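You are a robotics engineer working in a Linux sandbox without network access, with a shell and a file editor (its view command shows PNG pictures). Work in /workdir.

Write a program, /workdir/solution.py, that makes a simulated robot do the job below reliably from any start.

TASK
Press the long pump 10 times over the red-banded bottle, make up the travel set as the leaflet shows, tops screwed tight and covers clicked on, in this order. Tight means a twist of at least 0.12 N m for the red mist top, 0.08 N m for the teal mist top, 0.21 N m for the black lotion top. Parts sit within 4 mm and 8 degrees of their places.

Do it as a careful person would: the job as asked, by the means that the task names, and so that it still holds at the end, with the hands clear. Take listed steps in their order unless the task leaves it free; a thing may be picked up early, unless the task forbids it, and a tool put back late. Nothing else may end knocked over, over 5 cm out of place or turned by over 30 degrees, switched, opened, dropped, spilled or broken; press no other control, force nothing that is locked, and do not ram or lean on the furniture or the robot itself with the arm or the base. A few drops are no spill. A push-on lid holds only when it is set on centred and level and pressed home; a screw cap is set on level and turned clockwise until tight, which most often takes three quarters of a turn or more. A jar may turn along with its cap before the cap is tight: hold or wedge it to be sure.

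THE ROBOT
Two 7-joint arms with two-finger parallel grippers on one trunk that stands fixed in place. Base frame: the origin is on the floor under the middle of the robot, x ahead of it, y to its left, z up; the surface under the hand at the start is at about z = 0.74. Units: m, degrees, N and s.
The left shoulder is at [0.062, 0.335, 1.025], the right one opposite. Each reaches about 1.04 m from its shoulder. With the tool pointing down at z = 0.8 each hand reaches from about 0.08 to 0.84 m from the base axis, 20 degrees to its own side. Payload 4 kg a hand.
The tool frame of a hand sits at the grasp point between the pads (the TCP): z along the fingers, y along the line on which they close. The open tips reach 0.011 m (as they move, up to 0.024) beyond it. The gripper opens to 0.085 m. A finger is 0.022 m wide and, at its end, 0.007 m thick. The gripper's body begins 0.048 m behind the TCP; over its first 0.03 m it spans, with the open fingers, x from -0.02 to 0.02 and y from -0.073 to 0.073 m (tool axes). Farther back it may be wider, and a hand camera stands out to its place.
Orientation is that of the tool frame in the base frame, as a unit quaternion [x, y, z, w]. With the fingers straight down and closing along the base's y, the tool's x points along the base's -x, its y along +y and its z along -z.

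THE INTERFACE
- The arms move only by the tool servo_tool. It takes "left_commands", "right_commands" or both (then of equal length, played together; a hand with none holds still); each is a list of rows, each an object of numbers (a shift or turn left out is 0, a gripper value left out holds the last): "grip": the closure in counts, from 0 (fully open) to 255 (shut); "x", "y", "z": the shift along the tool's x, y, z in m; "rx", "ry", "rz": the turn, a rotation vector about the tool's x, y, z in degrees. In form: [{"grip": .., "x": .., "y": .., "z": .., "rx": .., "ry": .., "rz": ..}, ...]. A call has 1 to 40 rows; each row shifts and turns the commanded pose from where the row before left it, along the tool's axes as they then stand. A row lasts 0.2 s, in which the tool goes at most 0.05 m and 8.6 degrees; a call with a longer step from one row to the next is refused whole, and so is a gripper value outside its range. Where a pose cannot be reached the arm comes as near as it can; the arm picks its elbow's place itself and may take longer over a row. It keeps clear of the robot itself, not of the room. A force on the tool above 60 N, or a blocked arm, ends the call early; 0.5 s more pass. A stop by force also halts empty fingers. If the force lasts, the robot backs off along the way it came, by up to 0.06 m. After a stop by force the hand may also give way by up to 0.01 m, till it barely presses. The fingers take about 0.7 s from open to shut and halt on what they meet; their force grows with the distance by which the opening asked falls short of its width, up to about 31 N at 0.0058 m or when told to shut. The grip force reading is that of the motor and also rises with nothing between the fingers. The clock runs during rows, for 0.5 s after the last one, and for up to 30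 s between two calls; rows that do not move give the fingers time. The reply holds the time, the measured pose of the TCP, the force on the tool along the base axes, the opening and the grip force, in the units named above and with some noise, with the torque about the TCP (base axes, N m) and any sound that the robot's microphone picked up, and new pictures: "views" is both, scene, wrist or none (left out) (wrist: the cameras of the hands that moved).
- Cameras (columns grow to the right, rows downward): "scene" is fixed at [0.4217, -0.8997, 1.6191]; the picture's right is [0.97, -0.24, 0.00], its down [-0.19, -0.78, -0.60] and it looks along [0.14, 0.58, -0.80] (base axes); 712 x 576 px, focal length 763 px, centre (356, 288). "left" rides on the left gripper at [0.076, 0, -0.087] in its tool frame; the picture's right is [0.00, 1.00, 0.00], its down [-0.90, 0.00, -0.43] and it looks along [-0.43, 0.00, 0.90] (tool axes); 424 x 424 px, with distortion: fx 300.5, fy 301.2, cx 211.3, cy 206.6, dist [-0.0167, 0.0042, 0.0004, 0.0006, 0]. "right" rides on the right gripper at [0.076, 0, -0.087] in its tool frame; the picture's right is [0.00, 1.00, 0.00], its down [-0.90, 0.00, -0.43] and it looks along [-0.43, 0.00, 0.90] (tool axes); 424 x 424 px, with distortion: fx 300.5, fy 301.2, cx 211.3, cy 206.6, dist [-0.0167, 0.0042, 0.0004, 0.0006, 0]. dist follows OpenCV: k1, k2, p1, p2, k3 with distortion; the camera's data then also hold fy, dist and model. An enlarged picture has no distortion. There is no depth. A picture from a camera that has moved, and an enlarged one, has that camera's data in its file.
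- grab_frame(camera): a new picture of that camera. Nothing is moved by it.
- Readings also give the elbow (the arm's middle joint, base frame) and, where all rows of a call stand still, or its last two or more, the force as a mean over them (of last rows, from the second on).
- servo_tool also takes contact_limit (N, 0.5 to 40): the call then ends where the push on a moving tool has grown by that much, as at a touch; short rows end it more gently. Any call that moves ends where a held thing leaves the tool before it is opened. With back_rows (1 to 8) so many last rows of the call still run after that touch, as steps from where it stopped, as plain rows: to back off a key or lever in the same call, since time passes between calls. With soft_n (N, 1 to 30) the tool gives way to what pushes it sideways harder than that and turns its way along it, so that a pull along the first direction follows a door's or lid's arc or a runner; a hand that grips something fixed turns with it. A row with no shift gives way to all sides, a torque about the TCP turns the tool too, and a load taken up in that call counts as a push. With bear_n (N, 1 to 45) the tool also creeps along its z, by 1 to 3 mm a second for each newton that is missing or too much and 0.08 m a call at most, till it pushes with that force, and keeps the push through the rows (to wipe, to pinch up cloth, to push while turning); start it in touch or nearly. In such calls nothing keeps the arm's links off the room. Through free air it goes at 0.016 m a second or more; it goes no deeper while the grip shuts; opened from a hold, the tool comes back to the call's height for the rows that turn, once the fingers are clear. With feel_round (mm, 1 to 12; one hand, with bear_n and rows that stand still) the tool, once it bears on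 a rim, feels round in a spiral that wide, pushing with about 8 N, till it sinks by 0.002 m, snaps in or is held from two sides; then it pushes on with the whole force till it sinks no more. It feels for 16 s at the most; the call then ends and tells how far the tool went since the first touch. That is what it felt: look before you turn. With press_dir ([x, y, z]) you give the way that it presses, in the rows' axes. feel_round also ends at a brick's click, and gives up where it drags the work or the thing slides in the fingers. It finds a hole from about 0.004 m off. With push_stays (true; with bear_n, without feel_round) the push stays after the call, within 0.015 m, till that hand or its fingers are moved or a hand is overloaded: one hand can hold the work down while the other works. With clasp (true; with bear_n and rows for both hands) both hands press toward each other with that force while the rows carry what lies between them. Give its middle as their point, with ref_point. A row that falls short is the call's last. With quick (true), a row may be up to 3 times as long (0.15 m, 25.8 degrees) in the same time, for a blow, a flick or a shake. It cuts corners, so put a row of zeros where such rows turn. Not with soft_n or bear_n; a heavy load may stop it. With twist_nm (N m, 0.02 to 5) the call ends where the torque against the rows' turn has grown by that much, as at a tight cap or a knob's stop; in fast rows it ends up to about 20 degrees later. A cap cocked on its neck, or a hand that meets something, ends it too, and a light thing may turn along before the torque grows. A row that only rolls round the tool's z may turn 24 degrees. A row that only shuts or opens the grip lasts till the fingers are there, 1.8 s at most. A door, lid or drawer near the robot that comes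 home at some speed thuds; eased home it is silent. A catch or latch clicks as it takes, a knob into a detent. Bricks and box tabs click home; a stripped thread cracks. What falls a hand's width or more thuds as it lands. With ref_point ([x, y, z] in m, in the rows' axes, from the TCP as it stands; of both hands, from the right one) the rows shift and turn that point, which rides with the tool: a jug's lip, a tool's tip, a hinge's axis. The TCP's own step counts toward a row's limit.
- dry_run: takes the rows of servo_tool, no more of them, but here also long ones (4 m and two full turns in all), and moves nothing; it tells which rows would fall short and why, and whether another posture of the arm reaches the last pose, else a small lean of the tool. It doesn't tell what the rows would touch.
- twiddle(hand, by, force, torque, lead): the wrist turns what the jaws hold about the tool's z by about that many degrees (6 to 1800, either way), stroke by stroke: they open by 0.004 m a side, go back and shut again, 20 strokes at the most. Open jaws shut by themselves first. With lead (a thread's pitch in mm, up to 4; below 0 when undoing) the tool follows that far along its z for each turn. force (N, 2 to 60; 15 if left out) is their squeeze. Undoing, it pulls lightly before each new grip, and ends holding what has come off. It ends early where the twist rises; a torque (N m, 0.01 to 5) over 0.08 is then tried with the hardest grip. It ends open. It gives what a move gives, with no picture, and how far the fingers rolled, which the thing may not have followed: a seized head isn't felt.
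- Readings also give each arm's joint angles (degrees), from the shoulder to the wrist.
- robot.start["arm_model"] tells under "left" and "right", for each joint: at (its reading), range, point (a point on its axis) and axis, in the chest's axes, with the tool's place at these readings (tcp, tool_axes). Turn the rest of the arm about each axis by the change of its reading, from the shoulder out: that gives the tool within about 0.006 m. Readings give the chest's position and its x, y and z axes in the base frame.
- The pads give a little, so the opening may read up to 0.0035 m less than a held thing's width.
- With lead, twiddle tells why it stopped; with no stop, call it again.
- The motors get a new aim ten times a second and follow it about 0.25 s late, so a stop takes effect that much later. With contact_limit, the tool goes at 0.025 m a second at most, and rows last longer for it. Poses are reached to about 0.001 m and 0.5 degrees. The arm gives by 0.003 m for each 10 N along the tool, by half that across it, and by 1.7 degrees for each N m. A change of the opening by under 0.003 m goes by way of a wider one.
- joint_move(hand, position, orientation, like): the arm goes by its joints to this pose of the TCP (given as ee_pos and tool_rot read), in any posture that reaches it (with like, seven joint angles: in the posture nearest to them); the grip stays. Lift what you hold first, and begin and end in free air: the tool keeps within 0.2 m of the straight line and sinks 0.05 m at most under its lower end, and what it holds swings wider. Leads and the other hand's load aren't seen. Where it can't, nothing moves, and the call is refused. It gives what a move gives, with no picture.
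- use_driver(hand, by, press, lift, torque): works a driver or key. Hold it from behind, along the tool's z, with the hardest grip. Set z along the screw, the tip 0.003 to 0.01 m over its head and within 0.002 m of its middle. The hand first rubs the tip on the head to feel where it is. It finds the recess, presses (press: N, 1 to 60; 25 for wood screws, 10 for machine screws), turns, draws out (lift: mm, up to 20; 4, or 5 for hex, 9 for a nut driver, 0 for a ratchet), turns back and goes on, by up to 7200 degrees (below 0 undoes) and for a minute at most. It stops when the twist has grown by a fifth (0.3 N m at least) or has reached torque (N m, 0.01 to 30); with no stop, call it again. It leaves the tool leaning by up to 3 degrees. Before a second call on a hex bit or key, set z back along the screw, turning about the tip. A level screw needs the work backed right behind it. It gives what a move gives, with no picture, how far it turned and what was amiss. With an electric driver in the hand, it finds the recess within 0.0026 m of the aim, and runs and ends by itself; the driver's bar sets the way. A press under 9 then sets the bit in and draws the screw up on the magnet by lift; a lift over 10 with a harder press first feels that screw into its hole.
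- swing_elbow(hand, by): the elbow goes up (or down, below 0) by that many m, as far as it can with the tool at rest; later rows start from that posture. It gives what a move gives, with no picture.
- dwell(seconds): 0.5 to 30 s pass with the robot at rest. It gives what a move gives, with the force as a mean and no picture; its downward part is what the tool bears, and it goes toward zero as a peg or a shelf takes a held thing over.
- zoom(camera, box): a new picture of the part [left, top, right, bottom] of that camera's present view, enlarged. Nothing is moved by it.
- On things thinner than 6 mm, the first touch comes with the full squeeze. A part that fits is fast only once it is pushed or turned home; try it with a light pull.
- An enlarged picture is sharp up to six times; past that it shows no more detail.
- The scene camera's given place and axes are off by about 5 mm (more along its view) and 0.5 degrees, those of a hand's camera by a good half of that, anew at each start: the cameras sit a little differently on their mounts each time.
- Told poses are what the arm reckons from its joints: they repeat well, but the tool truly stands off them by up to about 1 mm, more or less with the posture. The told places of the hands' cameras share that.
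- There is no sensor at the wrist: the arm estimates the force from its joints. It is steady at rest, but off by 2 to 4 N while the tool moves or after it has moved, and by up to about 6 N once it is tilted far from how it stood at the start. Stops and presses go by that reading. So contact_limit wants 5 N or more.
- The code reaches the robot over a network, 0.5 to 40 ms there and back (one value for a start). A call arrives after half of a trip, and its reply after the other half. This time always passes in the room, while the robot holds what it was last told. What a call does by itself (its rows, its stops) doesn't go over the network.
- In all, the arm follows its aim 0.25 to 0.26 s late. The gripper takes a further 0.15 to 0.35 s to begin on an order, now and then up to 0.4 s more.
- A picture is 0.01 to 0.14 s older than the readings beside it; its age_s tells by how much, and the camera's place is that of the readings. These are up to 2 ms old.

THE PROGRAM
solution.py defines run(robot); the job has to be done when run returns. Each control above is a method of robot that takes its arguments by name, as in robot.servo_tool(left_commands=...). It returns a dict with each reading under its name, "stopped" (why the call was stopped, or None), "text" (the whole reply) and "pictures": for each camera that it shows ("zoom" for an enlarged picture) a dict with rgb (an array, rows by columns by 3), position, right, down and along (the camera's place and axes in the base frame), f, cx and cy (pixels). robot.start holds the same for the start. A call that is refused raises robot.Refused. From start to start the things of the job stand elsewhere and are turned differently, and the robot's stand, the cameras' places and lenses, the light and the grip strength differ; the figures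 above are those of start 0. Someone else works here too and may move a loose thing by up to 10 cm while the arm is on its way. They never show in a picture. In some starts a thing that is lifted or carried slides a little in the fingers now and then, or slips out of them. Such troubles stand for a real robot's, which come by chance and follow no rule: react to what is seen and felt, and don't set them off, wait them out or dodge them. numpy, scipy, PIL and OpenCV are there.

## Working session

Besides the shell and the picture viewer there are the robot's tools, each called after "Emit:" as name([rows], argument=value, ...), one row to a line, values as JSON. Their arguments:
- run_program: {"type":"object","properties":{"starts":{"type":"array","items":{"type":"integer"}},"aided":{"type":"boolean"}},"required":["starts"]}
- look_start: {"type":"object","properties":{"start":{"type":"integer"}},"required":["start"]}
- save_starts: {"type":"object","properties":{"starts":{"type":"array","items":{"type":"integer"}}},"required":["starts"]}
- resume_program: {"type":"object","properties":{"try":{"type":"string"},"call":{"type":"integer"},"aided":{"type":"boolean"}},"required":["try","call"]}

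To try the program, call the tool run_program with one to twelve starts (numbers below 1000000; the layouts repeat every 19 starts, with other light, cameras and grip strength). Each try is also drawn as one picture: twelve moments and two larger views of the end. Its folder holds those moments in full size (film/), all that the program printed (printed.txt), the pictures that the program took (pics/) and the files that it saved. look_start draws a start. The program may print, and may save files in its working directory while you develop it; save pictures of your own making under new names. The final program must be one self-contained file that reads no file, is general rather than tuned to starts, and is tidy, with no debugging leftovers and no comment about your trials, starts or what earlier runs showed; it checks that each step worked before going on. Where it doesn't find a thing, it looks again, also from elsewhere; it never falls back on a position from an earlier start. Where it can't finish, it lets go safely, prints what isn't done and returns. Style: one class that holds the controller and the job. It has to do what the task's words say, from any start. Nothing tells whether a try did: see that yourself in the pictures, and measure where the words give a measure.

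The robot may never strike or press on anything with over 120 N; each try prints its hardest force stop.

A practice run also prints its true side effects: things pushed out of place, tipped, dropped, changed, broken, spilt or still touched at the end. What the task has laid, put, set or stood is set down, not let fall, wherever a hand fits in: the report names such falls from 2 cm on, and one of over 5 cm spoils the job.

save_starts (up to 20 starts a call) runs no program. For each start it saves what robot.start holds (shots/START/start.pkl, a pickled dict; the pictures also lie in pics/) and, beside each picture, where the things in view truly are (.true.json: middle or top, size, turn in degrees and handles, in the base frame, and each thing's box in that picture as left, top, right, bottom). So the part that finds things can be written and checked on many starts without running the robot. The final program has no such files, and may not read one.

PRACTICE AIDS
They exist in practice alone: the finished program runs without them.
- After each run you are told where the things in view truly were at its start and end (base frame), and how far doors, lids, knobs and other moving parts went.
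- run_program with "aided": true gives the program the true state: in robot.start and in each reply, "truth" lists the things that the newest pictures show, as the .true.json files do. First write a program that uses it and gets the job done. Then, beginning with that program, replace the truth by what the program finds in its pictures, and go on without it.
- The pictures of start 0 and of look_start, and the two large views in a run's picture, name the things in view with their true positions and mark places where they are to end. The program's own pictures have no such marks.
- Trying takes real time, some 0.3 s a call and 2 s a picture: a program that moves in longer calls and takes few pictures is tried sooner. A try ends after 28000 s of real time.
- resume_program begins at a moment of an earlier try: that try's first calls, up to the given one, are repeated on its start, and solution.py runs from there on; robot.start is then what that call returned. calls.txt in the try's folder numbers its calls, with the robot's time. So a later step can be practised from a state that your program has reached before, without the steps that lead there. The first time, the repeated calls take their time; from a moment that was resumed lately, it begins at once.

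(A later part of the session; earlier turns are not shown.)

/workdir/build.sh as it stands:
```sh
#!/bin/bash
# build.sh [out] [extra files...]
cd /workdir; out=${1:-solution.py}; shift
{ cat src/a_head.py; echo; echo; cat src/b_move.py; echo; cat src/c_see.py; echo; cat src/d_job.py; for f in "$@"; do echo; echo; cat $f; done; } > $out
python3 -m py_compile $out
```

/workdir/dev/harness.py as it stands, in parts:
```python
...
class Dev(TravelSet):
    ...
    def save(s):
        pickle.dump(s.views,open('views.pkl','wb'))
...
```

```bash
cd /workdir; sed -n 1,330p src/d_job.py
```

```text
    # ---------------------------------------------------------------- handling

    def grip_costs(self, name, poses, lift=0.03, part=None):
        """The hazard of getting the fingers to these grips and away again."""
        balls = hand_balls(open_gap(part or name))
        ways = [shifted(poses, back=back) for back in (0, 0.025, 0.05, 0.075)] + [shifted(poses, up=lift)]
        return sum(self.hazard(way, balls, [name]) for way in ways)

    def grips(self, name, goal, yaws):
        """The poses to grip a thing in, the best first, given its goal and the hand's yaws there."""
        thing = self.things[name]
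        turns = YAWS
        if name in ('caddy', 'black top'):
            turns = thing['yaw'] + (180 if name == 'caddy' else 360) * np.arange(-3, 4)
        poses, costs = [], []
        for pitch in PITCHES:
            here = gripping(name, thing['place'], thing['base'], turns, pitch)
            there = gripping(name, goal['place'], goal['base'], yaws, pitch)
            change = yaws - turns[:, None]
            onward = self.grip_costs(name, there, goal['lift']) + np.abs(change) * (1 + abs(pitch) / 10) / 600
            midway = gripping(name, (thing['place'] + goal['place']) / 2, self.table + 0.15, YAWS, pitch)
            strained = partial(np.interp, xp=YAWS, fp=np.cumsum(self.strain(midway) > 0.8))
            onward += 3 * np.abs(strained(yaws) - strained(turns)[:, None])
            if name == 'caddy':
                onward[np.abs(wrap(change - goal['yaw'] + thing['yaw'])) > 20] = np.inf
            poses.append(here)
            costs.append(self.grip_costs(name, here, LIFTS[kind_of(name)]) + onward.min(1) + abs(pitch) / 30)
        return best_first(np.vstack(poses), np.concatenate(costs))

    def fetch(self, name, goal, yaws=YAWS):
        """Pick a thing up, with a grip that also suits the place where it is to go."""
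        if name in self.dropped:
            self.retrieve(name)
        if self.held:
            return
        poses = self.grips(name, goal, yaws)
        if not len(poses) and not goal.get('aside'):
            self.fetch(name, self.open_ground(name))
            self.put_aside()
            poses = self.grips(name, goal, yaws)
        yaw, pitch = poses[self.travel(shifted(poses, back=0.075), gap=open_gap(name)), 3:]
        self.confirm(name, [self.look()])
        thing = self.things[name]
        pose = gripping(name, thing['place'], thing['base'], yaw, pitch)
        self.travel(shifted(pose, back=0.06), gap=open_gap(name))
        self.take(name, pose)
        if name != 'caddy':
            self.held['seen'] = self.load_offset(self.look())
        self.glide([shifted(pose, up=LIFTS[kind_of(name)])], step=0.015)

    def retrieve(self, name):
        """Find a thing that has slipped out of the fingers, and stand it up if it lies on its side."""
        for _ in range(4):
            if self.held:
                self.put_aside()
            self.search(name)
            if not self.lies(name):
                if name == 'black top':
                    self.see_lotion_spout()
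                self.dropped.remove(name)
                return
            self.gather(name)
        raise RuntimeError(f'the {name} could not be stood up')

    def lying_grips(self, name, part, along):
        """The poses to grip a fallen top in, first those that lean over its head so that it can be stood up."""
        thing, goal = self.things[name], self.open_ground(name)
        middle = np.r_[thing['place'], thing['base']] + along * pointing(thing['yaw'], thing['slope'])
        base = max(middle[2] - RESTS[0][0], self.table) + 0.001
        poses, costs = [], []
        for yaw, pitch in itertools.product(wrap(thing['yaw']) + 180 * np.arange(-1, 4), range(-55, 45, 5)):
            upright, onward = pitch + righting(thing, yaw), np.inf
            if part == 'top' and abs(upright) < 91:
                there = gripping(name, goal['place'], goal['base'], YAWS, upright)
                onward = np.min(self.grip_costs(name, there, goal['lift']) + np.abs(YAWS - yaw) / 300)
            poses.append(gripping(part, middle, base, yaw, pitch))
            costs.append(min(onward + abs(upright) / 60, 60 + abs(pitch) / 20))
        return best_first(poses, costs + self.grip_costs(name, np.array(poses), part=part))

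    def gather(self, name):
        """Pick up a fallen top, by its tube if there is no room for the fingers at its collar."""
        views = self.outlook(name, ((40, 25), (110, 10), (190, -25)))
        if not (views and self.spot(name, views, self.things[name]['place'], 0.01)):
            raise RuntimeError(f'the {name} does not show from nearby')
        for part, along in HANDLES:
            poses = self.lying_grips(name, part, along)
            with contextlib.suppress(RuntimeError):
                pose = poses[self.travel(shifted(poses, back=0.05), gap=open_gap(part))]
                self.take(name, pose, part)
                break
        else:
            raise RuntimeError(f'the fingers do not get at the {name}')
        self.glide([shifted(pose, up=0.03)], step=0.01)

    def take(self, name, pose, part=None):
        """Go in to a grip from just behind it, and shut the fingers on the thing."""
        part = part or kind_of(name)
        thing, width, start = self.things[name], GRIPS[part][0], self.pose()
        if self.move([pose], step=0.005, contact_limit=7):
            self.glide([start])
            raise RuntimeError(f'the fingers met something on their way to the {name}')
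        self.settle(pose)
        self.fingers(0)
        if not width - 0.005 < self.gap() < width + 0.003:
            self.fingers(open_gap(part))
            self.glide([start])
            raise RuntimeError(f'the fingers missed the {name}')
        place, rotation = self.frame()
        foot = rotation.inv().apply(np.r_[thing['place'], thing['base']] - place) * [1, 0, 1]
        self.held = {'name': name, 'part': part, 'grip': pose, 'foot': foot, 'seen': np.zeros(3), 'tries': 0,
                     'turn': thing['yaw'] - pose[3], 'pitch': pose[4] + righting(thing, pose[3])}

    def carrying(self, place, base, yaw):
        """The poses that have the held thing upright with its foot at a place."""
        poses = np.stack(np.broadcast_arrays(*place, base, yaw, self.held['pitch']), -1)
        poses[..., :3] -= attitude(poses).apply(self.held['foot'])
        return poses

    def load_offset(self, view):
        """How far from its reckoned place the held thing's outline shows, in the tool's frame."""
        name = self.held['name']
        thing = self.things[name]
        place, fit = self.sharpen([view], self.shapes[name], thing['place'], thing['base'])
        return self.frame()[1].inv().apply(np.r_[place - thing['place'], 0]) * (fit > SURE['mark'])

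    def inspect_load(self, view):
        """See how far the held thing has slid down in the fingers since they shut on it."""
        name, rotation = self.held['name'], self.frame()[1]
        thing, slides = self.things[name], np.arange(-0.002, 0.026, 0.0005)
        places = grid(thing['place'] + rotation.apply(self.held['seen'])[:2], 0.0003, 0.0003)
        fits = np.array([[self.agreement([view], self.shapes[name], places, thing['base'] - slide, play, tinted).max()
                          for play, tinted in ((0.0015, True), (0.0005, False))] for slide in slides])
        best = fits.sum(1).argmax()
        if fits[best, 0] > SURE['mark'] and slides[best] > 0.0027:
            self.held['foot'] = self.held['foot'] + rotation.inv().apply([0, 0, -slides[best]])
            self.track_load()

    def lower(self, place, base, force=6):
        """Lower the held thing until it is borne; gives how far its foot then is over the base."""
        self.move([self.carrying(place, base - 0.005, self.pose()[3])], step=0.004, contact_limit=force)
        return self.things[self.held['name']]['base'] - base

    def release(self, back=0.07):
        name, self.held = self.held['name'], None
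        self.note_set()
        self.fingers(open_gap(name))
        self.glide([shifted(self.pose(), back=back)], step=0.02)

    def goal_yaws(self, goal, yaws):
        """The hand's yaws at which the held thing can go to its goal, the best first."""
        name = self.held['name']
        costs = self.grip_costs(name, self.carrying(goal['place'], goal['base'], yaws), goal['lift'])
        return best_first(yaws, costs + np.abs(yaws - self.pose()[3]) / 600)

    def set_down(self, goal, yaws=YAWS):
        """Stand the held thing on the table."""
        name = self.held['name']
        poses = self.carrying(goal['place'], goal['base'] + goal['lift'], self.goal_yaws(goal, yaws))
        self.settle(poses[self.travel(poses)], point=self.held['foot'])
        if not -0.004 < self.lower(goal['place'], goal['base']) < 0.022:
            self.glide([shifted(self.pose(), up=0.015)])
            raise RuntimeError(f'the {name} did not come down on the table')
        self.things[name]['base'] = goal['base']
        self.release()

    def open_ground(self, name):
        """A goal at which a thing can wait: a top's slot in the rack, else a roomy spot on the table."""
        if kind_of(name) == 'top':
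            return {'place': self.slots[name], 'base': self.ground(name) + 0.007, 'lift': LIFTS['top'], 'aside': True}
        thing = self.things[name]
        places = grid(WORK_MIDDLE - [0.06, 0], (0.2, 0.3), 0.02).reshape(-1, 2)
        skin = places[:, None] + np.unique(skin_of(name, thing['yaw'])[:, :2], axis=0)
        points = np.dstack([skin, np.full(skin.shape[:2], self.table + 0.06)]).reshape(-1, 3)
        room = np.min([self.footing(other, skin) for other in self.things if other != name], (0, 2))
        room = np.minimum(room, self.distances(points, self.things, 'right').reshape(len(places), -1).min(1))
        room = np.minimum(room, skin[..., 0].min(1) - self.table_edge)
        place = places[np.argmax(room - 0.05 * np.linalg.norm(places - thing['place'], axis=1))]
        return {'place': place, 'base': self.table, 'yaw': thing['yaw'], 'lift': 0.015, 'aside': True}

    def lay_down(self):
        """Lay the held top on the table, where there is room for a better grip."""
        height, _, pitch = self.held['grip'][2:]
        places = grid((self.table_edge + 0.3, WORK_MIDDLE[1]), (0.2, 0.28), 0.04).reshape(-1, 2)
        poses = np.array([[*place, height + 0.015, yaw, pitch] for place in places for yaw in YAWS[::2]])
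        feet = poses[:, :3] + attitude(poses).apply(self.held['foot'])
        later = gripping('top', feet, self.table + 0.002, (poses[:, 3] + self.held['turn']) % 360, -50)
        costs = self.hazard(poses, np.vstack([hand_balls(0.04), self.load_balls()])) + self.grip_costs('top', later)
        self.travel(best_first(poses, costs))
        self.move([shifted(self.pose(), up=-0.024)], step=0.004, contact_limit=6)
        self.dropped.add(self.held['name'])
        self.release()

    def put_aside(self):
        """Put the held thing where it can wait; a top that doesn't go into the rack is laid down."""
        name = self.held['name']
        goal = self.open_ground(name)
        if kind_of(name) != 'top':
            self.set_down(goal, wrap(self.pose()[3]) + 360 * np.arange(2) if name == 'caddy' else YAWS)
            return
        yaws = self.goal_yaws(goal, YAWS)
        self.held['tries'] += 1
        if self.held['part'] == 'tube' or abs(self.held['pitch']) > 91 or not len(yaws) or self.held['tries'] > 2:
            self.lay_down()
            return
        self.travel(self.carrying(goal['place'], goal['base'] + goal['lift'], yaws))
        self.insert(goal, self.ground(name) + TUBE_LONG)
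        self.things[name].update(place=goal['place'], base=self.ground(name))
        self.release()

    def sight(self, slot, goal, yaws=YAWS):
        """Bring the held thing over one of the caddy's holes, see both in one picture, and correct the goal."""
        shape, base = self.marks_of(slot)[0]
        mark = np.r_[goal['place'], base + shape[:, 1].mean()]
        load, poses, costs = self.load_balls(), [], []
        for rank, yaw in enumerate(self.goal_yaws(goal, yaws)[:3]):
            for ahead, aside in itertools.product((0.015, 0, -0.03, -0.06), (0, -0.025, 0.025, -0.045, 0.045)):
                place = goal['place'] + ahead * heading(yaw) + aside * heading(yaw + 90)
                poses.append(self.carrying(place, goal['base'] + goal['lift'], yaw))
                ray = attitude(poses[-1]).inv().apply(mark - poses[-1][:3]) - CAMERA
                ray /= np.linalg.norm(ray)
                clear = np.linalg.norm(np.cross(load[:, :3] - CAMERA, ray), axis=1).min()
                costs.append(10 * rank + (np.arccos(ray @ CAMERA_AXIS) / 0.35) ** 4
                             + 3 * max(1 - clear / 0.014, 0) + 20 * np.hypot(ahead, aside))
        self.travel(best_first(poses, costs + self.hazard(poses, np.vstack([hand_balls(self.gap()), load]))))
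        view = self.look()
        self.inspect_load(view)
        place, fit = self.candidates([view], shape, base, goal['place'], 0.01)[0]
        if fit < SURE['mark']:
            self.confirm('caddy', [], 0.002)
            self.travel(self.carrying(goal['place'], goal['base'] + goal['lift'], self.goal_yaws(goal, yaws)))
        else:
            self.things['caddy']['place'] = self.things['caddy']['place'] + place - goal['place']
            self.note_set()
        goal['place'] = self.hole(slot)

    def line_up(self, goal, height):
        """Bring the held thing down over its goal until its foot is at a height."""
        name, yaw = self.held['name'], self.pose()[3]
        above = max(self.things[name]['base'], goal['base'] + goal['lift'])
        self.glide([self.carrying(goal['place'], above, yaw)], step=0.02)
        pose = self.carrying(goal['place'], height, yaw)
        if self.move([pose], step=0.005, contact_limit=7):
            raise RuntimeError(f'the {name} met something on its way down')
        self.settle(pose, point=self.held['foot'])

    def feel_in(self, place, twist):
        """Press the held thing lightly on a rim and twist it to and fro, in a spiral, until it drops in."""
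        name, yaw = self.held['name'], self.pose()[3]
        rim = self.things[name]['base']
        radii = np.sqrt(np.r_[1:31, 1:71]) * 0.00033
        spiral = place + radii[:, None] * heading(360 * radii / 0.0007 + np.repeat([0, 180], [30, 70]))
        self.nudge([0, 0, -0.0025])
        for places in np.split(spiral, 10):
            height = self.things[name]['base']
            if height < rim - 0.0015:
                return
            self.move(list(self.carrying(places.T, height, yaw - twist * (1 - np.abs(np.linspace(-0.8, 1, 10))))))

    def insert(self, goal, rim, twist=5):
        """Lower the held thing past a rim to its goal, feeling for the way in where it catches."""
        name, base = self.held['name'], goal['base']
        self.line_up(goal, rim + 0.005)
        if self.lower(goal['place'], base) > (rim - base) / 2:
            self.feel_in(goal['place'], twist)
            if self.lower(self.things[name]['place'], base, 8) > (rim - base) / 2:
                raise RuntimeError(f'the {name} did not go in')

    # ---------------------------------------------------------------- the job

    def survey(self):
        """Look over the whole table and find every thing."""
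        self.glide([np.r_[LEFT_PARK, max(self.pose('left')[3], 90), 0]], 'left')
        self.get_ready('right')
        views = []
        for pose in SURVEY:
            self.glide([pose])
            views.append(self.look())
        views = self.calibrate(views)
        for name in THINGS:
            self.spot(name, views, WORK_MIDDLE, WORK_HALF)
        if not set(THINGS) <= set(self.things):
            for pose in SURVEY[::-1]:
                self.glide([np.add(pose, [-0.03, 0.04, 0, 25, 0])])
                views.append(self.look())
            for name in THINGS:
                if name not in self.things and not self.spot(name, views, WORK_MIDDLE, WORK_HALF):
                    raise RuntimeError(f'the {name} is not to be found')
        self.map_table(views)

    def outlet(self):
        """Look at the pump from above; gives the place under its spout."""
        views = self.outlook('pump', ((165, -30), (195, -22)))
        self.confirm('pump', views)
        pump = self.things['pump']
        pump['yaw'], fit = self.find_spout(views, pump['place'])
        if fit < SURE['spout']:
            raise RuntimeError('the spout of the pump does not show')
        return pump['place'] + SPOUT_REACH * heading(pump['yaw'])

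    def fill(self):
        """Stand the red bottle under the spout and press the pump."""
        name = 'red bottle'
        goal = {'place': self.outlet(), 'base': self.table, 'lift': 0.015}
        if self.held or np.linalg.norm(self.things[name]['place'] - goal['place']) > 0.004:
            self.fetch(name, goal)
            self.set_down(goal)
            self.confirm(name, [self.look()])
            if np.linalg.norm(self.things[name]['place'] - self.outlet()) > 0.004:
                raise RuntimeError('the red bottle is not under the spout')
        self.press()

    def press(self):
        """Press the pump's head down to its stop with the shut fingers, and let it rise, ten times."""
        head = np.r_[self.things['pump']['place'], self.table + PUMP_TALL]
        poses = np.array([[*head, yaw, pitch] for yaw in YAWS for pitch in (-35, -25, -15, 15, 25, 35)])
        corners = np.c_[0.011 * np.sign(poses[:, 4]), np.zeros(len(poses)), np.full(len(poses), finger_tip(0))]
        poses[:, :3] -= attitude(poses).apply(corners)
        costs = sum(self.hazard(shifted(poses, up=up), hand_balls(0), ['pump']) for up in (0.03, -PUMP_STROKE))
        poses = best_first(poses, costs + np.abs(poses[:, 4]) / 60 + np.abs(poses[:, 3] - self.pose()[3]) / 300)
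        pose = poses[self.travel(shifted(poses, up=0.03), gap=0)]
        depth = 0.036
        while self.presses < PUMP_PRESSES:
            self.glide([shifted(pose, up=0.008)])
            self.nudge([0, 0, -0.008 - depth], rows=5)
            sunk = pose[2] - self.pose()[2]
            while self.presses == 0 or sunk < PUMP_STROKE - 0.002:
                self.nudge([0, 0, -0.004])
                depth, before, sunk = depth + 0.004, sunk, pose[2] - self.pose()[2]
                if sunk - before < 0.001 or depth > 0.06:
                    break
```

```bash
cd /workdir; sed -n 331,640p src/d_job.py
```

```text
            self.nudge([0, 0, 0.008 + depth], rows=5)
            if not PUMP_STROKE - 0.004 < sunk < PUMP_STROKE + 0.006:
                self.glide([shifted(pose, up=0.03)])
                raise RuntimeError('the pump did not go down as it should')
            self.presses += 1
        self.glide([shifted(pose, up=0.03)])

    def holding(self, place, way):
        """The left hand's poses around a bottle in the caddy."""
        place = place - 0.013 * heading(way)
        return np.stack(np.broadcast_arrays(place[..., 0], place[..., 1], self.table + 0.057, way + 180.0, -80), -1)

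    def work_spot(self):
        """Where both hands best get at the caddy: its place and yaw, and the left hand's heading."""
        caddy = self.things['caddy']
        loose = [name for name in THINGS if kind_of(name) in ('bottle', 'cover', 'jar')]
        gone = ['caddy'] + [name for name in loose if kind_of(name) == 'bottle']
        best = (np.inf, None)
        for way, side in itertools.product(range(-92, -43, 8), (-90, 90)):
            yaw = way + side
            places = grid((0.47, -0.26), (0.18, 0.28), 0.02).reshape(-1, 2)
            skin = places[:, None] + np.unique(skin_of('caddy', yaw)[:, :2], axis=0)
            points = np.dstack([skin, np.full(skin.shape[:2], self.table + 0.028)])
            room = self.distances(points.reshape(-1, 3), ['caddy', 'left'], 'right').reshape(len(places), -1).min(1)
            room = np.minimum(room, skin[..., 0].min(1) - self.table_edge - 0.01)
            askew = np.abs(wrap(azimuth(places - SHOULDER['left'][:2]) - way))
            costs = 0.03 / np.maximum(room, 1e-4) + (askew / 30) ** 2 + np.linalg.norm(places - caddy['place'], axis=1)
            for name in loose:
                offset = self.things[name]['place'] - places
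                apart = np.hypot(np.maximum(np.abs(offset @ heading(yaw)) - 0.075, 0), offset @ heading(way))
                near = 0.06 if kind_of(name) == 'bottle' else 0.068
                costs += np.where(apart < near, np.inf, np.maximum(1 - (apart - near) / 0.045, 0) ** 2)
            usable = np.isfinite(costs) & (room > 0.01) & (askew < 30)
            places, costs = places[usable], costs[usable]
            if not len(places):
                continue
            for tint in ('red', 'black'):
                holes = places + HOLES[tint] * heading(yaw)
                hold = self.holding(holes, way)
                for poses in (hold, shifted(hold, back=0.06), 0.6 * shifted(hold, back=0.06) + 0.4 * READY['left']):
                    costs += self.hazard(poses, hand_balls(0.042), gone + ['right'], 'left')
                for turn in STROKE:
                    costs += self.hazard(gripping('top', holes, self.table + 0.12, way + turn, 0),
                                         hand_balls(0.035), gone + ['left'])
            costs += np.min([self.hazard(gripping('jar', places + HOLES['jar'] * heading(yaw), self.table,
                                                  (yaw + turn) % 360, pitch), hand_balls(0.058), gone + ['left'])
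                             for turn, pitch in ((0, -35), (180, 35))], 0)
            if costs.min() < best[0]:
                best = costs.min(), (places[costs.argmin()], yaw, way)
        if not best[1]:
            raise RuntimeError('there is no free spot for the caddy')
        return best[1]

    def place_caddy(self):
        """Stand the caddy where the left hand can hold the bottles in it."""
        place, yaw, self.way = self.work_spot()
        goal = {'place': place, 'base': self.table, 'yaw': yaw, 'lift': 0.015}
        self.fetch('caddy', goal, yaw + 180 * np.arange(-1, 4))
        self.set_down(goal, wrap(yaw - self.held['turn']) + 360 * np.arange(2))
        self.glide([shifted(self.pose(), up=0.08)])
        self.confirm('caddy', [self.look()])

    def stow(self, name):
        """Stand a bottle or the jar in its hole."""
        slot = name.split()[0]
        goal = dict(self.seat(name), lift=0.075)
        self.fetch(name, goal)
        self.sight(slot, goal)
        self.insert(goal, self.table + CADDY_TOP)
        self.placed.append(name)
        self.release()

    def hold_bottle(self, place):
        """Take hold of a bottle in the caddy with the left hand, square to the caddy."""
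        self.way += wrap(2 * (self.things['caddy']['yaw'] + 90 - self.way)) / 2
        pose = self.holding(place, self.way)
        self.travel(shifted(pose, back=0.05), 'left', gap=LEFT_GAP)
        self.settle(shifted(pose, back=0.03), 'left')
        self.clasping = True
        if self.move([pose], 'left', step=0.005, contact_limit=7):
            raise RuntimeError('the left hand met something on its way to the bottle')
        self.settle(pose, 'left')
        self.clasp_bottle()

    def clasp_bottle(self):
        self.fingers(0, 'left')
        if not 0.026 < self.gap('left') < 0.034:
            raise RuntimeError('the left hand missed the bottle')

    def free_bottle(self):
        self.fingers(LEFT_GAP, 'left')
        self.clasping = False
        self.glide([shifted(self.pose('left'), back=0.055)], 'left', step=0.015)

    def see_lotion_spout(self):
        """Look straight down on the lotion top and note where its spout points."""
        top = self.things['black top']
        poses = np.array([[*top['place'], top['base'] + 0.19, yaw, -10] for yaw in YAWS])
        poses[:, :3] -= attitude(poses).apply(CAMERA)
        costs = self.hazard(poses, hand_balls(self.gap())) + np.abs(YAWS - self.pose()[3]) / 200
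        for skip in (0, 4):
            self.travel(best_first(poses, costs)[skip:])
            yaw, fit = self.find_lotion_spout(self.look())
            if fit > SURE['lotion spout' if 'black top' in self.placed else 'racked spout']:
                top['yaw'] = yaw
                return
        raise RuntimeError('the spout of the lotion top does not show')

    def regrip(self, name):
        """Take a top that is on its bottle from straight above, with room to turn it clockwise."""
        top, yaw = self.things[name], self.way + STROKE[0]
        if name == 'black top':
            yaw += 10 - (yaw - top['yaw']) % 180
        pose = gripping(name, top['place'], top['base'], yaw, 0)
        self.travel(shifted(pose, up=0.045), gap=open_gap(name))
        self.take(name, pose)

    def turn(self, degrees, lead=0.0, **options):
        """Turn the held top clockwise about its bottle's axis; gives how far it went."""
        name, yaw = self.held['name'], self.pose()[3]
        axis = self.hole(name.split()[0])
        turns = np.linspace(0, degrees, int(abs(degrees) / 7.5) + 2)[1:]
        self.move(list(self.carrying(axis, self.things[name]['base'] - lead * turns / 360, yaw - turns)), **options)
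        return yaw - self.pose()[3]

    def wind(self, degrees):
        """Screw the held top down, stroke by stroke, unless it binds."""
        name, last = self.held['name'], self.way + STROKE[-1]
        while degrees > 2 and not self.now['stopped']:
            if self.pose()[3] < last + 3:
                self.release(back=0.045)
                self.regrip(name)
            degrees -= self.turn(min(degrees, self.pose()[3] - last), THREAD_PITCH, twist_nm=0.5)

    def set_on(self, tint):
        """Set a top on its bottle, which the left hand holds."""
        name, bottle = tint + ' top', self.things[tint + ' bottle']
        goal = {'place': bottle['place'], 'base': bottle['base'] + TOP_SET, 'lift': TUBE_LONG + 0.022}
        yaws = np.array([self.way + STROKE[0]], float)
        self.fetch(name, goal, yaws)
        self.sight(tint, goal, yaws)
        self.hold_bottle(goal['place'])
        self.sight(tint, goal, yaws)
        self.insert(goal, bottle['base'] + BOTTLE_TALL, twist=38)
        place, rotation = self.frame()
        self.held['foot'] = rotation.inv().apply(np.r_[goal['place'], goal['base']] - place)
        self.placed.append(name)
        self.nudge([0, 0, -0.0015])

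    def is_tight(self, tint):
        """Turn a top a little while pulling it up against the left hand.

        On its thread it stays down.  Once it is tight one of the grips slips, at a twist well
        over that asked for, and the pull then makes the hands creep apart.
        """
        def apart():
            return self.frame()[0][2] - self.frame('left')[0][2]

        name = tint + ' top'
        if name == 'black top':
            self.see_lotion_spout()
        self.regrip(name)
        slack = apart()
        firm = not self.nudge([0, 0, TRIAL_PULL], rows=3) and apart() - slack < 0.002
        taut = apart()
        if firm:
            self.turn(TRIAL_TURN)
        creep = apart() - taut
        firm = firm and not self.now['stopped'] and creep < 0.0035
        if firm:
            self.nudge([0, 0, -TRIAL_PULL], rows=3)
        elif self.gap() > GRIPS['top'][0] - 0.002:
            self.reseat(name)
        self.release(back=0.045)
        return firm and creep > 0.0008

    def reseat(self, name):
        """Let down a top that has come up, with or without its bottle, and screw it on a little."""
        self.fingers(LEFT_GAP, 'left')
        self.lower(**self.seat(name))
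        self.clasp_bottle()
        self.turn(TRIAL_TURN, THREAD_PITCH)

    def screw_on(self, tint):
        """Set a top on its bottle and screw it tight."""
        if tint + ' top' in self.placed:
            self.search('caddy')
            self.hold_bottle(self.hole(tint))
        else:
            self.set_on(tint)
            self.wind(THREAD_TURN - 15)
            self.release(back=0.045)
        if not any(self.is_tight(tint) for _ in range(12)):
            raise RuntimeError(f'the {tint} top does not get tight')
        self.free_bottle()

    def aim_spout(self):
        """Turn the lotion top, with its bottle, until its spout points at the jar's hole."""
        name = 'black top'
        self.search('caddy')
        for _ in range(6):
            self.see_lotion_spout()
            astray = wrap(self.things[name]['yaw'] - self.things['caddy']['yaw'])
            if abs(astray) < 2.5:
                return
            self.regrip(name)
            yaw = self.pose()[3] - self.way
            self.turn(yaw - np.clip(yaw - astray, STROKE[-1] - 10, STROKE[0] + 20))
            self.release(back=0.045)
        raise RuntimeError('the spout of the lotion top does not stay in line')

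    def cover(self, tint):
        """Press a cover on to its top until it snaps home."""
        name = tint + ' cover'
        goal = dict(self.seat(name), lift=0.075)
        self.fetch(name, goal)
        self.sight(tint, goal)
        self.line_up(goal, goal['base'] + 0.032)
        self.heard = ''
        left = self.lower(goal['place'], goal['base'])
        if 'snap' not in self.heard and 0.003 < left < 0.014:
            self.feel_in(goal['place'], 38)
            left = self.lower(self.things[name]['place'], goal['base'], 10)
        if 'snap' in self.heard or left < 0.014:
            self.nudge([0, 0, -0.004])
            if 'snap' not in self.heard:
                self.nudge([0, 0, -0.007], rows=3)
        if 'snap' not in self.heard and self.things[name]['base'] > goal['base'] + 0.002:
            raise RuntimeError(f'the {name} did not snap on')
        self.placed.append(name)
        self.release()

    def check_set(self):
        """See that the last thing to go into each hole's stack is there."""
        views = self.search('caddy')
        for name in ('red cover', 'teal cover', 'black top', 'jar'):
            seat = self.seat(name)
            place, fit = self.candidates(views, self.shapes[name], seat['base'], seat['place'], 0.004)[0]
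            if fit < SURE['mark'] or np.linalg.norm(place - seat['place']) > 0.004:
                raise RuntimeError(f'the {name} does not show in its place')

    def summon_left(self):
        """Bring the left hand in, with the right one out of its way."""
        self.travel([(0.5, -0.45, height, self.pose()[3], 0) for height in (1.0, 1.08)] + [READY['right']])
        self.get_ready('left')

    def dismiss_left(self):
        """Take the left hand well away from the work."""
        self.travel([shifted(READY['left'], (0, far), far / 3) for far in (0.18, 0.1, 0)], 'left')

    def recover(self, let_go):
        """After a mishap, get both hands free of the work; let_go also has the right one begin afresh."""
        if self.held and self.held['name'] in self.placed:
            self.release()
        self.come_clear()
        if self.clasping:
            self.free_bottle()
        if self.held and let_go:
            self.put_aside()
        elif let_go:
            self.unwind()

    def withdraw(self):
        """Put down what is still held and take both hands clear."""
        self.recover(bool(self.held))
        if self.frame('left')[0][1] < READY['left'][1]:
            self.dismiss_left()
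        self.travel([shifted(self.pose(), up=up) for up in (0.1, 0.05, 0)])

    def steps(self):
        return ([('looking over the table', self.survey), ('filling the red bottle', self.fill),
                 ('placing the caddy', self.place_caddy)]
                + [(f'the {tint} bottle', partial(self.stow, tint + ' bottle')) for tint in COLOURS]
                + [('bringing the left hand in', self.summon_left)]
                + [(f'the {tint} top', partial(self.screw_on, tint)) for tint in COLOURS]
                + [('taking the left hand away', self.dismiss_left), ('turning the lotion spout', self.aim_spout)]
                + [(f'the {tint} cover', partial(self.cover, tint)) for tint in COLOURS[:2]]
                + [('the jar', partial(self.stow, 'jar')), ('checking the set', self.check_set)])

    def persist(self, title, step):
        """Do a step, trying again after a mishap; tells whether it got done."""
        for attempt in range(8):
            try:
                if attempt:
                    self.recover(attempt % 2 == 0)
                step()
                return True
            except Exception as trouble:
                print(f'{title}: {trouble}')
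        return False

    def work(self):
        steps = self.steps()
        while steps and self.persist(*steps[0]):
            del steps[0]
        self.persist('taking the hands clear', self.withdraw)
        print('Not done: ' + ', '.join(title for title, _ in steps) if steps else 'The travel set is made up.')


def run(robot):
    TravelSet(robot).work()
```

```bash
cd /workdir; for s in 70 71 72 77 80; do echo == $s; cat runs/033_start$s/printed.txt; ls runs/033_start$s; ls runs/033_start$s/pics | wc -l; done; cat dev/harness.py; cat off/h.py off/v.py
```

```text
== 70
placing the caddy: the caddy slipped out of the fingers
the jar: the fingers missed the jar
the jar: the jar has been moved
the jar: the jar slipped out of the fingers
the jar: the jar is not to be found
the jar: the jar is not to be found
the jar: the jar is not to be found
the jar: the jar is not to be found
the jar: the jar is not to be found
Not done: the jar, checking the set
calls.txt
film
film.png
pics
printed.txt
solution.py
276
== 71
placing the caddy: the caddy has been moved
The travel set is made up.
calls.txt
film
film.png
pics
printed.txt
solution.py
154
== 72
the red top: the right hand has no clear way
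the red top: the right hand has no clear way
the red top: the right hand has no clear way
the red top: the right hand has no clear way
the red top: the right hand has no clear way
the red top: the right hand has no clear way
the red top: the right hand has no clear way
the red top: the right hand has no clear way
Not done: the red top, the teal top, the black top, taking the left hand away, turning the lotion spout, the red cover, the teal cover, the jar, checking the set
calls.txt
film
film.png
pics
printed.txt
solution.py
96
== 77
the red bottle: the red bottle did not go in
the red bottle: the red bottle did not go in
the red bottle: the fingers missed the red bottle
the red bottle: the red bottle has been moved
The travel set is made up.
calls.txt
film
film.png
pics
printed.txt
solution.py
148
== 80
the jar: the fingers missed the jar
the jar: the jar has been moved
The travel set is made up.
calls.txt
film
film.png
pics
printed.txt
solution.py
154
# ======================= development harness =======================
import builtins, pickle, time, traceback, base64, zlib
np.set_printoptions(precision=4, suppress=True, linewidth=220)
NAMES={'red bottle':'red-banded bottle','teal bottle':'teal-banded bottle','black bottle':'black-banded bottle','jar':'balm jar','red cover':'red cover','teal cover':'teal cover','red top':'red mist top','teal top':'teal mist top','black top':'black lotion top','caddy':'bamboo caddy','pump':'round sanitiser bottle','rack':'drying stand','leaflet':'travel set leaflet'}
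_log=open('log.txt','w')
def log(*a): builtins.print(*a,file=_log,flush=True)
def print(*a):
    builtins.print(*a); log('!!!',*a)
def extra(r): return [l for l in r['text'].split('\n') if l and not l.startswith(('left_','right_','chest','clock','right joints','left joints'))]
class Proxy:
    def __init__(s,robot,n=0):
        s.r=robot; s.start=robot.start; s.Refused=robot.Refused; s.n=n; s.T={}; s.seen={}; s.job=None; s.rel=None; s.take(robot.start)
    def take(s,r):
        for t in r.get('truth') or []:
            old=s.T.get(t['name']); s.T[t['name']]=t; s.seen[t['name']]=s.n
            j=s.job; held=j.held['name'] if j and j.held else None
            if held and NAMES[held]==t['name'] and 'right_ee_pos' in r:
                rel=Rotation.from_quat(r['right_tool_rot']).inv().apply(np.subtract(t['centre'],r['right_ee_pos']))
                if s.rel is None or s.rel[0] is not j.held: s.rel=(j.held,rel,t.get('tilt',0))
                elif np.linalg.norm(rel-s.rel[1])>0.003 or abs(t.get('tilt',0)-s.rel[2])>2:
                    log('      ~ IN HAND',t['name'],((rel-s.rel[1])*1000).round(1),t['centre'],'yaw',t.get('yaw'),'tilt',t.get('tilt')); s.rel=(j.held,rel,t.get('tilt',0))
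                continue
            if old and t['name'] in NAMES.values() and (np.linalg.norm(np.subtract(old['centre'],t['centre']))>0.004 or abs(old.get('tilt',0)-t.get('tilt',0))>3):
                log('      ~',t['name'],old['centre'],'->',t['centre'],'yaw',t.get('yaw'),'tilt',t.get('tilt'))
    def __getattr__(s,name):
        def call(**kw):
            s.n+=1
            try: r=getattr(s.r,name)(**kw)
            except s.Refused as e:
                log('  #%d %s REFUSED %s'%(s.n,name,str(e)[:200])); raise
            if name=='dry_run':
                if 'short' in r['text']: log('  #%d dry'%s.n,r['text'][:230].replace('\n',' '))
                return r
            h=kw.get('hand') or ('left' if 'left_commands' in kw else 'right')
            if h+'_ee_pos' in r:
                rows=kw.get(h+'_commands') or []
                R=Rotation.from_quat(r[h+'_tool_rot']); yaw=azimuth(R.apply([0,1,0]))-90; f=R.apply([0,0,1])
                opt=' '.join('%s=%s'%(k[:5],v) for k,v in kw.items() if k in('contact_limit','twist_nm','bear_n','feel_round','views'))
                log('  #%d %.1f %s%d %s'%(s.n,r['clock'],h[0] if name=='servo_tool' else name,len(rows),opt),np.array(r[h+'_ee_pos']),'y%.1f p%.1f'%(yaw%360,np.degrees(np.arctan2(f[:2]@heading(yaw),-f[2]))),'F',r[h+'_contact_force'],'Tz',r[h+'_ft_torque'][2],'g',r[h+'_finger_gap'],'j',np.round(r[h+'_joint angles']).astype(int).tolist(),(r['stopped'] or '')[:90],' '.join(e[:160] for e in extra(r) if not e.startswith('stopped')) if r['stopped'] or 'heard' in r['text'] or 'feel_round' in kw else '')
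            s.take(r); return r
        return call
def foot_of(t):
    c=np.array(t['centre']); return c
STATE=('mount','table','things','held','placed','way','clutter','table_edge','presses')
class Dev(TravelSet):
    def __init__(s,robot):
        super().__init__(robot); s.views=[]; s.depth=0; s.title=''
    def state(s): return {k:getattr(s,k) for k in s.__dict__ if k not in('robot','now','shapes','views','depth','title')}
    def look(s):
        v=super().look()
        s.views.append(dict(n=s.robot.n,title=s.title,pic=s.now['pictures']['right'],gap=s.gap(),pose=s.pose(),frame=s.frame(),held=pickle.loads(pickle.dumps(s.held)),things=pickle.loads(pickle.dumps(s.things)),truth={k:t for k,t in s.robot.T.items() if s.robot.seen[k]==s.robot.n},mount=s.mount,table=s.table,placed=list(s.placed)))
        return v
    def err(s,name,place=None):
        t=s.robot.T.get(NAMES.get(name))
        if not t or name not in s.things: return ''
        p=s.things[name]['place'] if place is None else place
        return '%s err %s tilt %s z %s/%.4f yaw %s/%.0f (age %d)'%(name,((p-t['centre'][:2])*1000).round(1),t.get('tilt'),t.get('foot_top_z'),s.things[name]['base'],t.get('yaw'),wrap(s.things[name]['yaw']),s.robot.n-s.robot.seen[t['name']])
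    def spot(s,name,views,centre,half):
        s.fits=[]; ok=super().spot(name,views,centre,half); log('    spot',ok,'fit %.2f'%max(s.fits or [0]),s.err(name) or name); return ok
    def sharpen(s,*a):
        r=super().sharpen(*a); s.fits=getattr(s,'fits',[])+[r[1]]; return r
    def inspect_load(s,view):
        n=s.held['name']; f0=s.held['foot']; s.fits=[0]; super().inspect_load(view); log('    load',s.err(n),'slid %.1f'%(1000*np.linalg.norm(s.held['foot']-f0)),'seen',(s.held['seen']*1000).round(1))
    def sight(s,slot,goal,*a):
        p=goal['place'].copy(); super().sight(slot,goal,*a); log('    sight shift',((goal['place']-p)*1000).round(1),'fit %.2f'%max(s.fits[1:]),goal['place'])
    def release(s,*a,**k):
        n=s.held['name']; super().release(*a,**k); log('    released',s.err(n))
    def find_spout(s,views,place):
        r=super().find_spout(views,place); t=s.robot.T.get('long pump')
        log('    spout',r,azimuth(np.subtract(t['centre'],t['handles'][0])) if t else ''); return r
    def find_lotion_spout(s,view):
        r=super().find_lotion_spout(view); T=s.robot.T; log('    lotion',wrap(r[0]),'%.2f'%r[1],'true',T.get(NAMES['black top'],{}).get('yaw'),'caddy',T.get(NAMES['caddy'],{}).get('yaw'),wrap(s.things['caddy']['yaw'])); return r
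    def lower(s,place,base,*a):
        r=super().lower(place,base,*a); log('    lower left %.4f'%r,s.err(s.held['name'])); return r
    def feel_in(s,*a):
        n=s.robot.n; super().feel_in(*a); log('    felt in',s.robot.n-n-1)
    def tops(s,tint):
        T=s.robot.T; a,b=T.get(NAMES[tint+' top'],{}),T.get(NAMES[tint+' bottle'],{})
        return 'rel %.0f top %s bot %s dz %.1f tilt %s'%(wrap(a.get('yaw',0)-b.get('yaw',0)),a.get('yaw'),b.get('yaw'),1000*(a['centre'][2]-b['centre'][2]),b.get('tilt')) if a and b else ''
    def turn(s,degrees,*a,**k):
        ap=lambda:s.frame()[0][2]-s.frame('left')[0][2]
        tint=s.held['name'].split()[0]; a0=ap(); t0=s.tops(tint); F=s.now['right_contact_force'][2]; r=super().turn(degrees,*a,**k)
        log('    turned %.0f creep %.2f Fz %.1f->%.1f |'%(r,1000*(ap()-a0),F,s.now['right_contact_force'][2]),t0 if abs(degrees-30)<1e-6 else '','=>',s.tops(tint)); return r
    def nudge(s,shift,*a,**k):
        ap=lambda:s.frame()[0][2]-s.frame('left')[0][2]
        a0=ap(); r=super().nudge(shift,*a,**k)
        if shift[2]==TRIAL_PULL: log('    pulled %.2f'%(1000*(ap()-a0)),'grip',s.now['right_gripper_force'],s.now['left_gripper_force'])
        return r
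    def candidates(s,views,shape,base,centre,half):
        r=super().candidates(views,shape,base,centre,half)
        if s.title=='checking the set' and half==0.004: log('    check',((r[0][0]-centre)*1000).round(1),'fit %.2f'%r[0][1])
        return r
    def work_spot(s):
        r=super().work_spot(); log('    work spot',r); return r
    def save(s):
        pickle.dump(s.views,open('views.pkl','wb'))
    def steps(s):
        def wrapped(i,title,step):
            def go():
                s.title=title; t0=time.process_time()
                log('== %d %s  call %d clock %.1f'%(i,title,s.robot.n,s.now['clock']))
                if not hasattr(s,'mark%d'%i):
                    setattr(s,'mark%d'%i,1); pickle.dump((s.robot.n,{k:v for k,v in s.state().items() if not k.startswith('mark')}),open('state%02d.pkl'%i,'wb'))
                try: step()
                except RuntimeError: raise
                except Exception: log(traceback.format_exc()); raise
                finally: log('   cpu %.1f'%(time.process_time()-t0)); s.save()
            return go
        return [(t,wrapped(i,t,f)) for i,(t,f) in enumerate(super().steps())][FIRST:LAST]
FIRST,LAST,RESUME=0,99,None
def begin(robot):
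    n,state=pickle.loads(zlib.decompress(base64.b64decode(RESUME))) if RESUME else (0,{})
    job=Dev(Proxy(robot,n)); job.__dict__.update(state); job.robot.job=job; return job
def run(robot):
    job=begin(robot)
    try: job.work()
    except Exception: log(traceback.format_exc()); raise
    finally: job.save()
import pickle,time,sys,subprocess,glob,os
subprocess.run(['/workdir/build.sh','off/prog.py'])
exec(open('/workdir/off/prog.py').read())
np.set_printoptions(precision=4,suppress=True,linewidth=200)
sys.path.insert(0,'/workdir')
class _R: start={}
def new(): return TravelSet(_R())
NAMES={'red bottle':'red-banded bottle','teal bottle':'teal-banded bottle','black bottle':'black-banded bottle','jar':'balm jar','red cover':'red cover','teal cover':'teal cover','red top':'red mist top','teal top':'teal mist top','black top':'black lotion top','caddy':'bamboo caddy','pump':'round sanitiser bottle'}
def load(s,n=10):
    D,T=pickle.load(open(f'/workdir/runs/013_start{s}/survey.pkl','rb')); t=new()
    V=[t.develop(d['pic'],0.085) for d in D[:n]]; return t,t.calibrate(V),T,D
from h import *
from PIL import Image, ImageDraw
def views(d): return pickle.load(open(f'/workdir/runs/{d}/views.pkl','rb'))
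def dev(w):
    t=new(); t.mount,t.table,t.things,t.held,t.placed=w['mount'],w['table'],pickle.loads(pickle.dumps(w['things'])),pickle.loads(pickle.dumps(w['held'])),w['placed']
    return t,t.develop(w['pic'],w['gap'])
def und(w):
    p=w['pic']; K=np.array([[p['f'],0,p['cx']],[0,p['fy'],p['cy']],[0,0,1]]); return cv2.undistort(p['rgb'],K,np.array(p['dist']))
def sheet(ims,cols,out='/workdir/v/a.png',labels=None):
    h=max(i.shape[0] for i in ims); w=max(i.shape[1] for i in ims); W=Image.new('RGB',(w*min(cols,len(ims)),h*-(-len(ims)//cols)))
    for k,i in enumerate(ims):
        W.paste(Image.fromarray(i),(w*(k%cols),h*(k//cols)))
        if labels: ImageDraw.Draw(W).text((w*(k%cols)+3,h*(k//cols)+3),str(labels[k]),fill=(255,255,0))
    W.save(out)
def crop(w,v,P,half,size=240):
    u=project(v,np.array(P,float)); M=np.array([[size/2/half,0,size/2-u[0]*size/2/half],[0,size/2/half,size/2-u[1]*size/2/half]])
    return cv2.warpAffine(und(w),M,(size,size),flags=cv2.INTER_CUBIC),M
```

View /workdir/runs/033_start71/film.png

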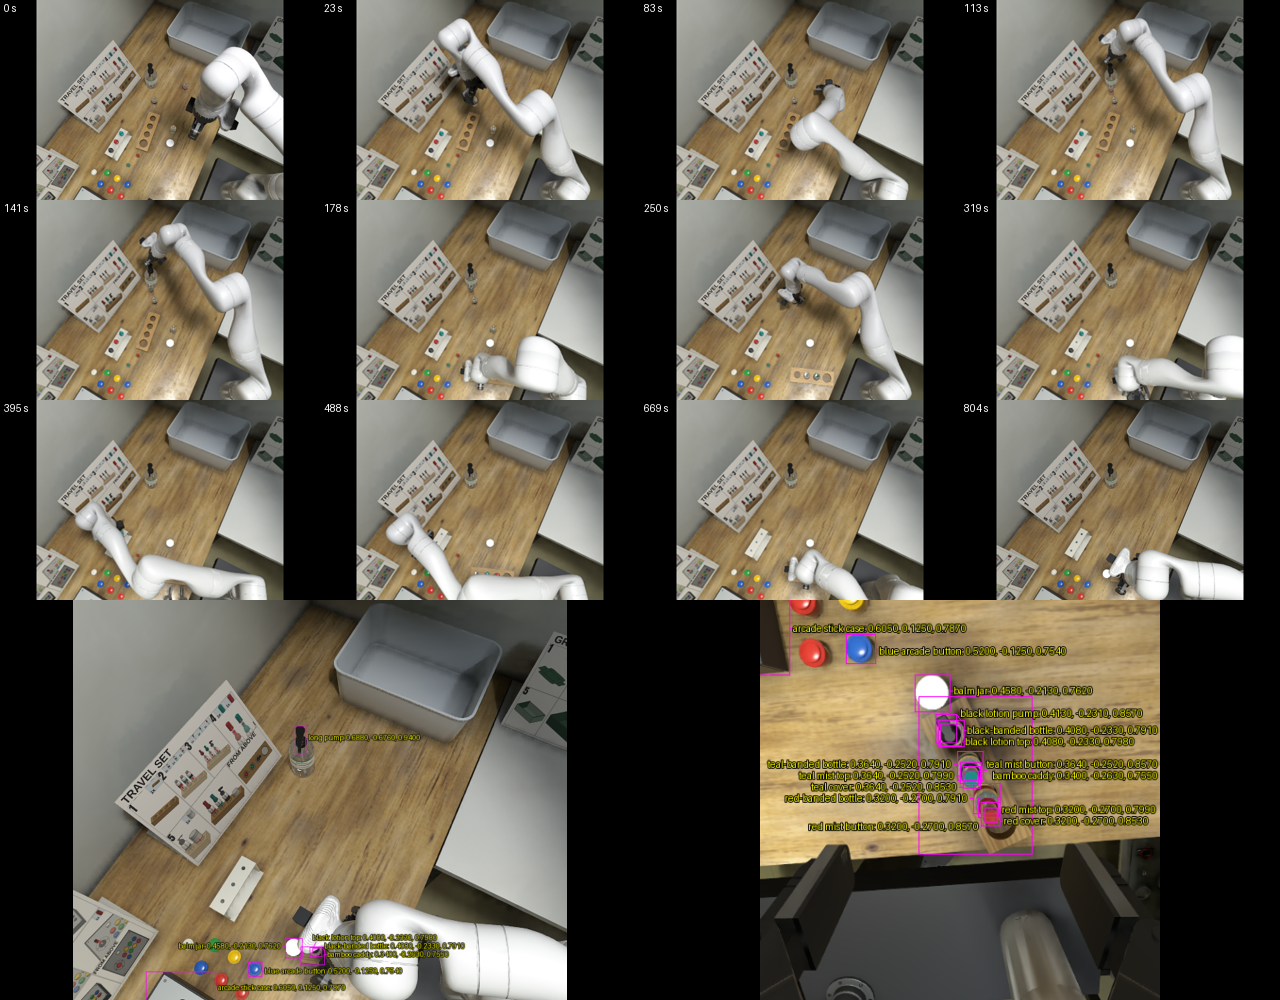

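```bash
cd /workdir; ls runs/033_start71/pics | head -60 | tr '\n' ' '; cat runs/033_start71/pics/$(ls runs/033_start71/pics | grep json | sed -n 5p); head -c 1500 runs/033_start71/calls.txt; wc -l runs/033_start71/calls.txt
```

```text
000_left.json 000_left.png 000_right.json 000_right.png 000_scene.json 000_scene.png 005_right.json 005_right.png 007_right.json 007_right.png 010_right.json 010_right.png 012_right.json 012_right.png 014_right.json 014_right.png 017_right.json 017_right.png 019_right.json 019_right.png 022_right.json 022_right.png 024_right.json 024_right.png 027_right.json 027_right.png 030_right.json 030_right.png 035_right.json 035_right.png 038_right.json 038_right.png 042_right.json 042_right.png 050_right.json 050_right.png 063_right.json 063_right.png 067_right.json 067_right.png 070_right.json 070_right.png 115_right.json 115_right.png 118_right.json 118_right.png 134_right.json 134_right.png 138_right.json 138_right.png 144_right.json 144_right.png 149_right.json 149_right.png 159_right.json 159_right.png 168_right.json 168_right.png 172_right.json 172_right.png {"position": [0.4543, -0.5185, 1.0872], "right": [0.0016, 1.0, 0.0002], "down": [0.6377, -0.0012, 0.7702], "along": [0.7702, -0.001, -0.6377], "f": 300.5, "cx": 211.3, "cy": 206.6, "fy": 301.2, "dist": [-0.0167, 0.0042, 0.0004, 0.0006, 0], "model": "radial", "age_s": 0.042}1 3.7 s servo_tool
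2 6.3 s joint_move
3 7.6 s servo_tool
4 8.4 s servo_tool
5 10.1 s servo_tool
6 10.8 s servo_tool
7 12.1 s servo_tool
8 12.9 s servo_tool
9 15.0 s servo_tool
10 15.7 s servo_tool
11 17.0 s servo_tool
12 17.8 s servo_tool
13 18.9 s servo_tool
14 19.6 s servo_tool
15 22.3 s servo_tool
16 23.1 s servo_tool
17 24.4 s servo_tool
18 25.1 s servo_tool
19 27.8 s servo_tool
20 28.6 s servo_tool
21 31.4 s servo_tool
22 32.1 s servo_tool
23 34.2 s servo_tool
24 35.7 s servo_tool
25 64.8 s dry_run
26 69.9 s servo_tool
27 70.6 s servo_tool
28 70.7 s dry_run
29 72.0 s servo_tool
30 72.8 s servo_tool
31 73.3 s dry_run
32 78.2 s servo_tool
33 78.9 s servo_tool
34 79.1 s dry_run
35 79.8 s servo_tool
36 82.7 s servo_tool
37 83.4 s servo_tool
38 84.2 s servo_tool
39 85.8 s servo_tool
40 86.5 s servo_tool
41 87.2 s servo_tool
42 87.4 s dry_run
43 92.2 s servo_tool
44 92.9 s servo_tool
45 93.6 s servo_tool
46 94.3 s servo_tool
47 95.0 s servo_tool
48 97.0 s servo_tool
49 98.3 s servo_tool
50 99.8 s servo_tool
51 100.5 s servo_tool
52 100.8 s dry_run
53 106.7 s servo_tool
54 107.4 s servo_tool
55 107.5 s dry_run
56 109.6 s servo_tool
57 111.1 s servo_tool
58 111.2 s dry_run
59 112.9 s servo_tool
60 113.7 s servo_tool
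61 115.2 s servo_tool
62 116.0 s servo_tool
63 116.7 s servo_tool
64 118.2 s servo_tool
65 118.9 s servo_tool
66 120.5 s servo_tool
67 122.0 s servo_tool
68 122.7 s servo_tool
69 124.2 s servo_tool
70 125.7 s servo_tool
71 126.4 s servo_tool
72 128.0 s servo_tool
73 520 runs/033_start71/calls.txt
```

```bash
cd /workdir; cat > off/pics.py <<'E'
import sys,glob
from PIL import Image, ImageDraw
d=sys.argv[1]; a,b=int(sys.argv[2]),int(sys.argv[3]); cols=int(sys.argv[4]) if len(sys.argv)>4 else 4
F=[f for f in sorted(glob.glob(f'/workdir/runs/{d}/pics/*_right.png'),key=lambda f:int(f.split('/')[-1].split('_')[0])) if a<=int(f.split('/')[-1].split('_')[0])<=b]
W=Image.new('RGB',(424*min(cols,len(F)),424*-(-len(F)//cols)))
for k,f in enumerate(F):
    W.paste(Image.open(f),(424*(k%cols),424*(k//cols))); ImageDraw.Draw(W).text((424*(k%cols)+3,424*(k//cols)+3),f.split('/')[-1],fill=(255,255,0))
W.save('/workdir/v/a.png')
E
python3 off/pics.py 033_start71 115 185 4
```

```text
(no output)
```

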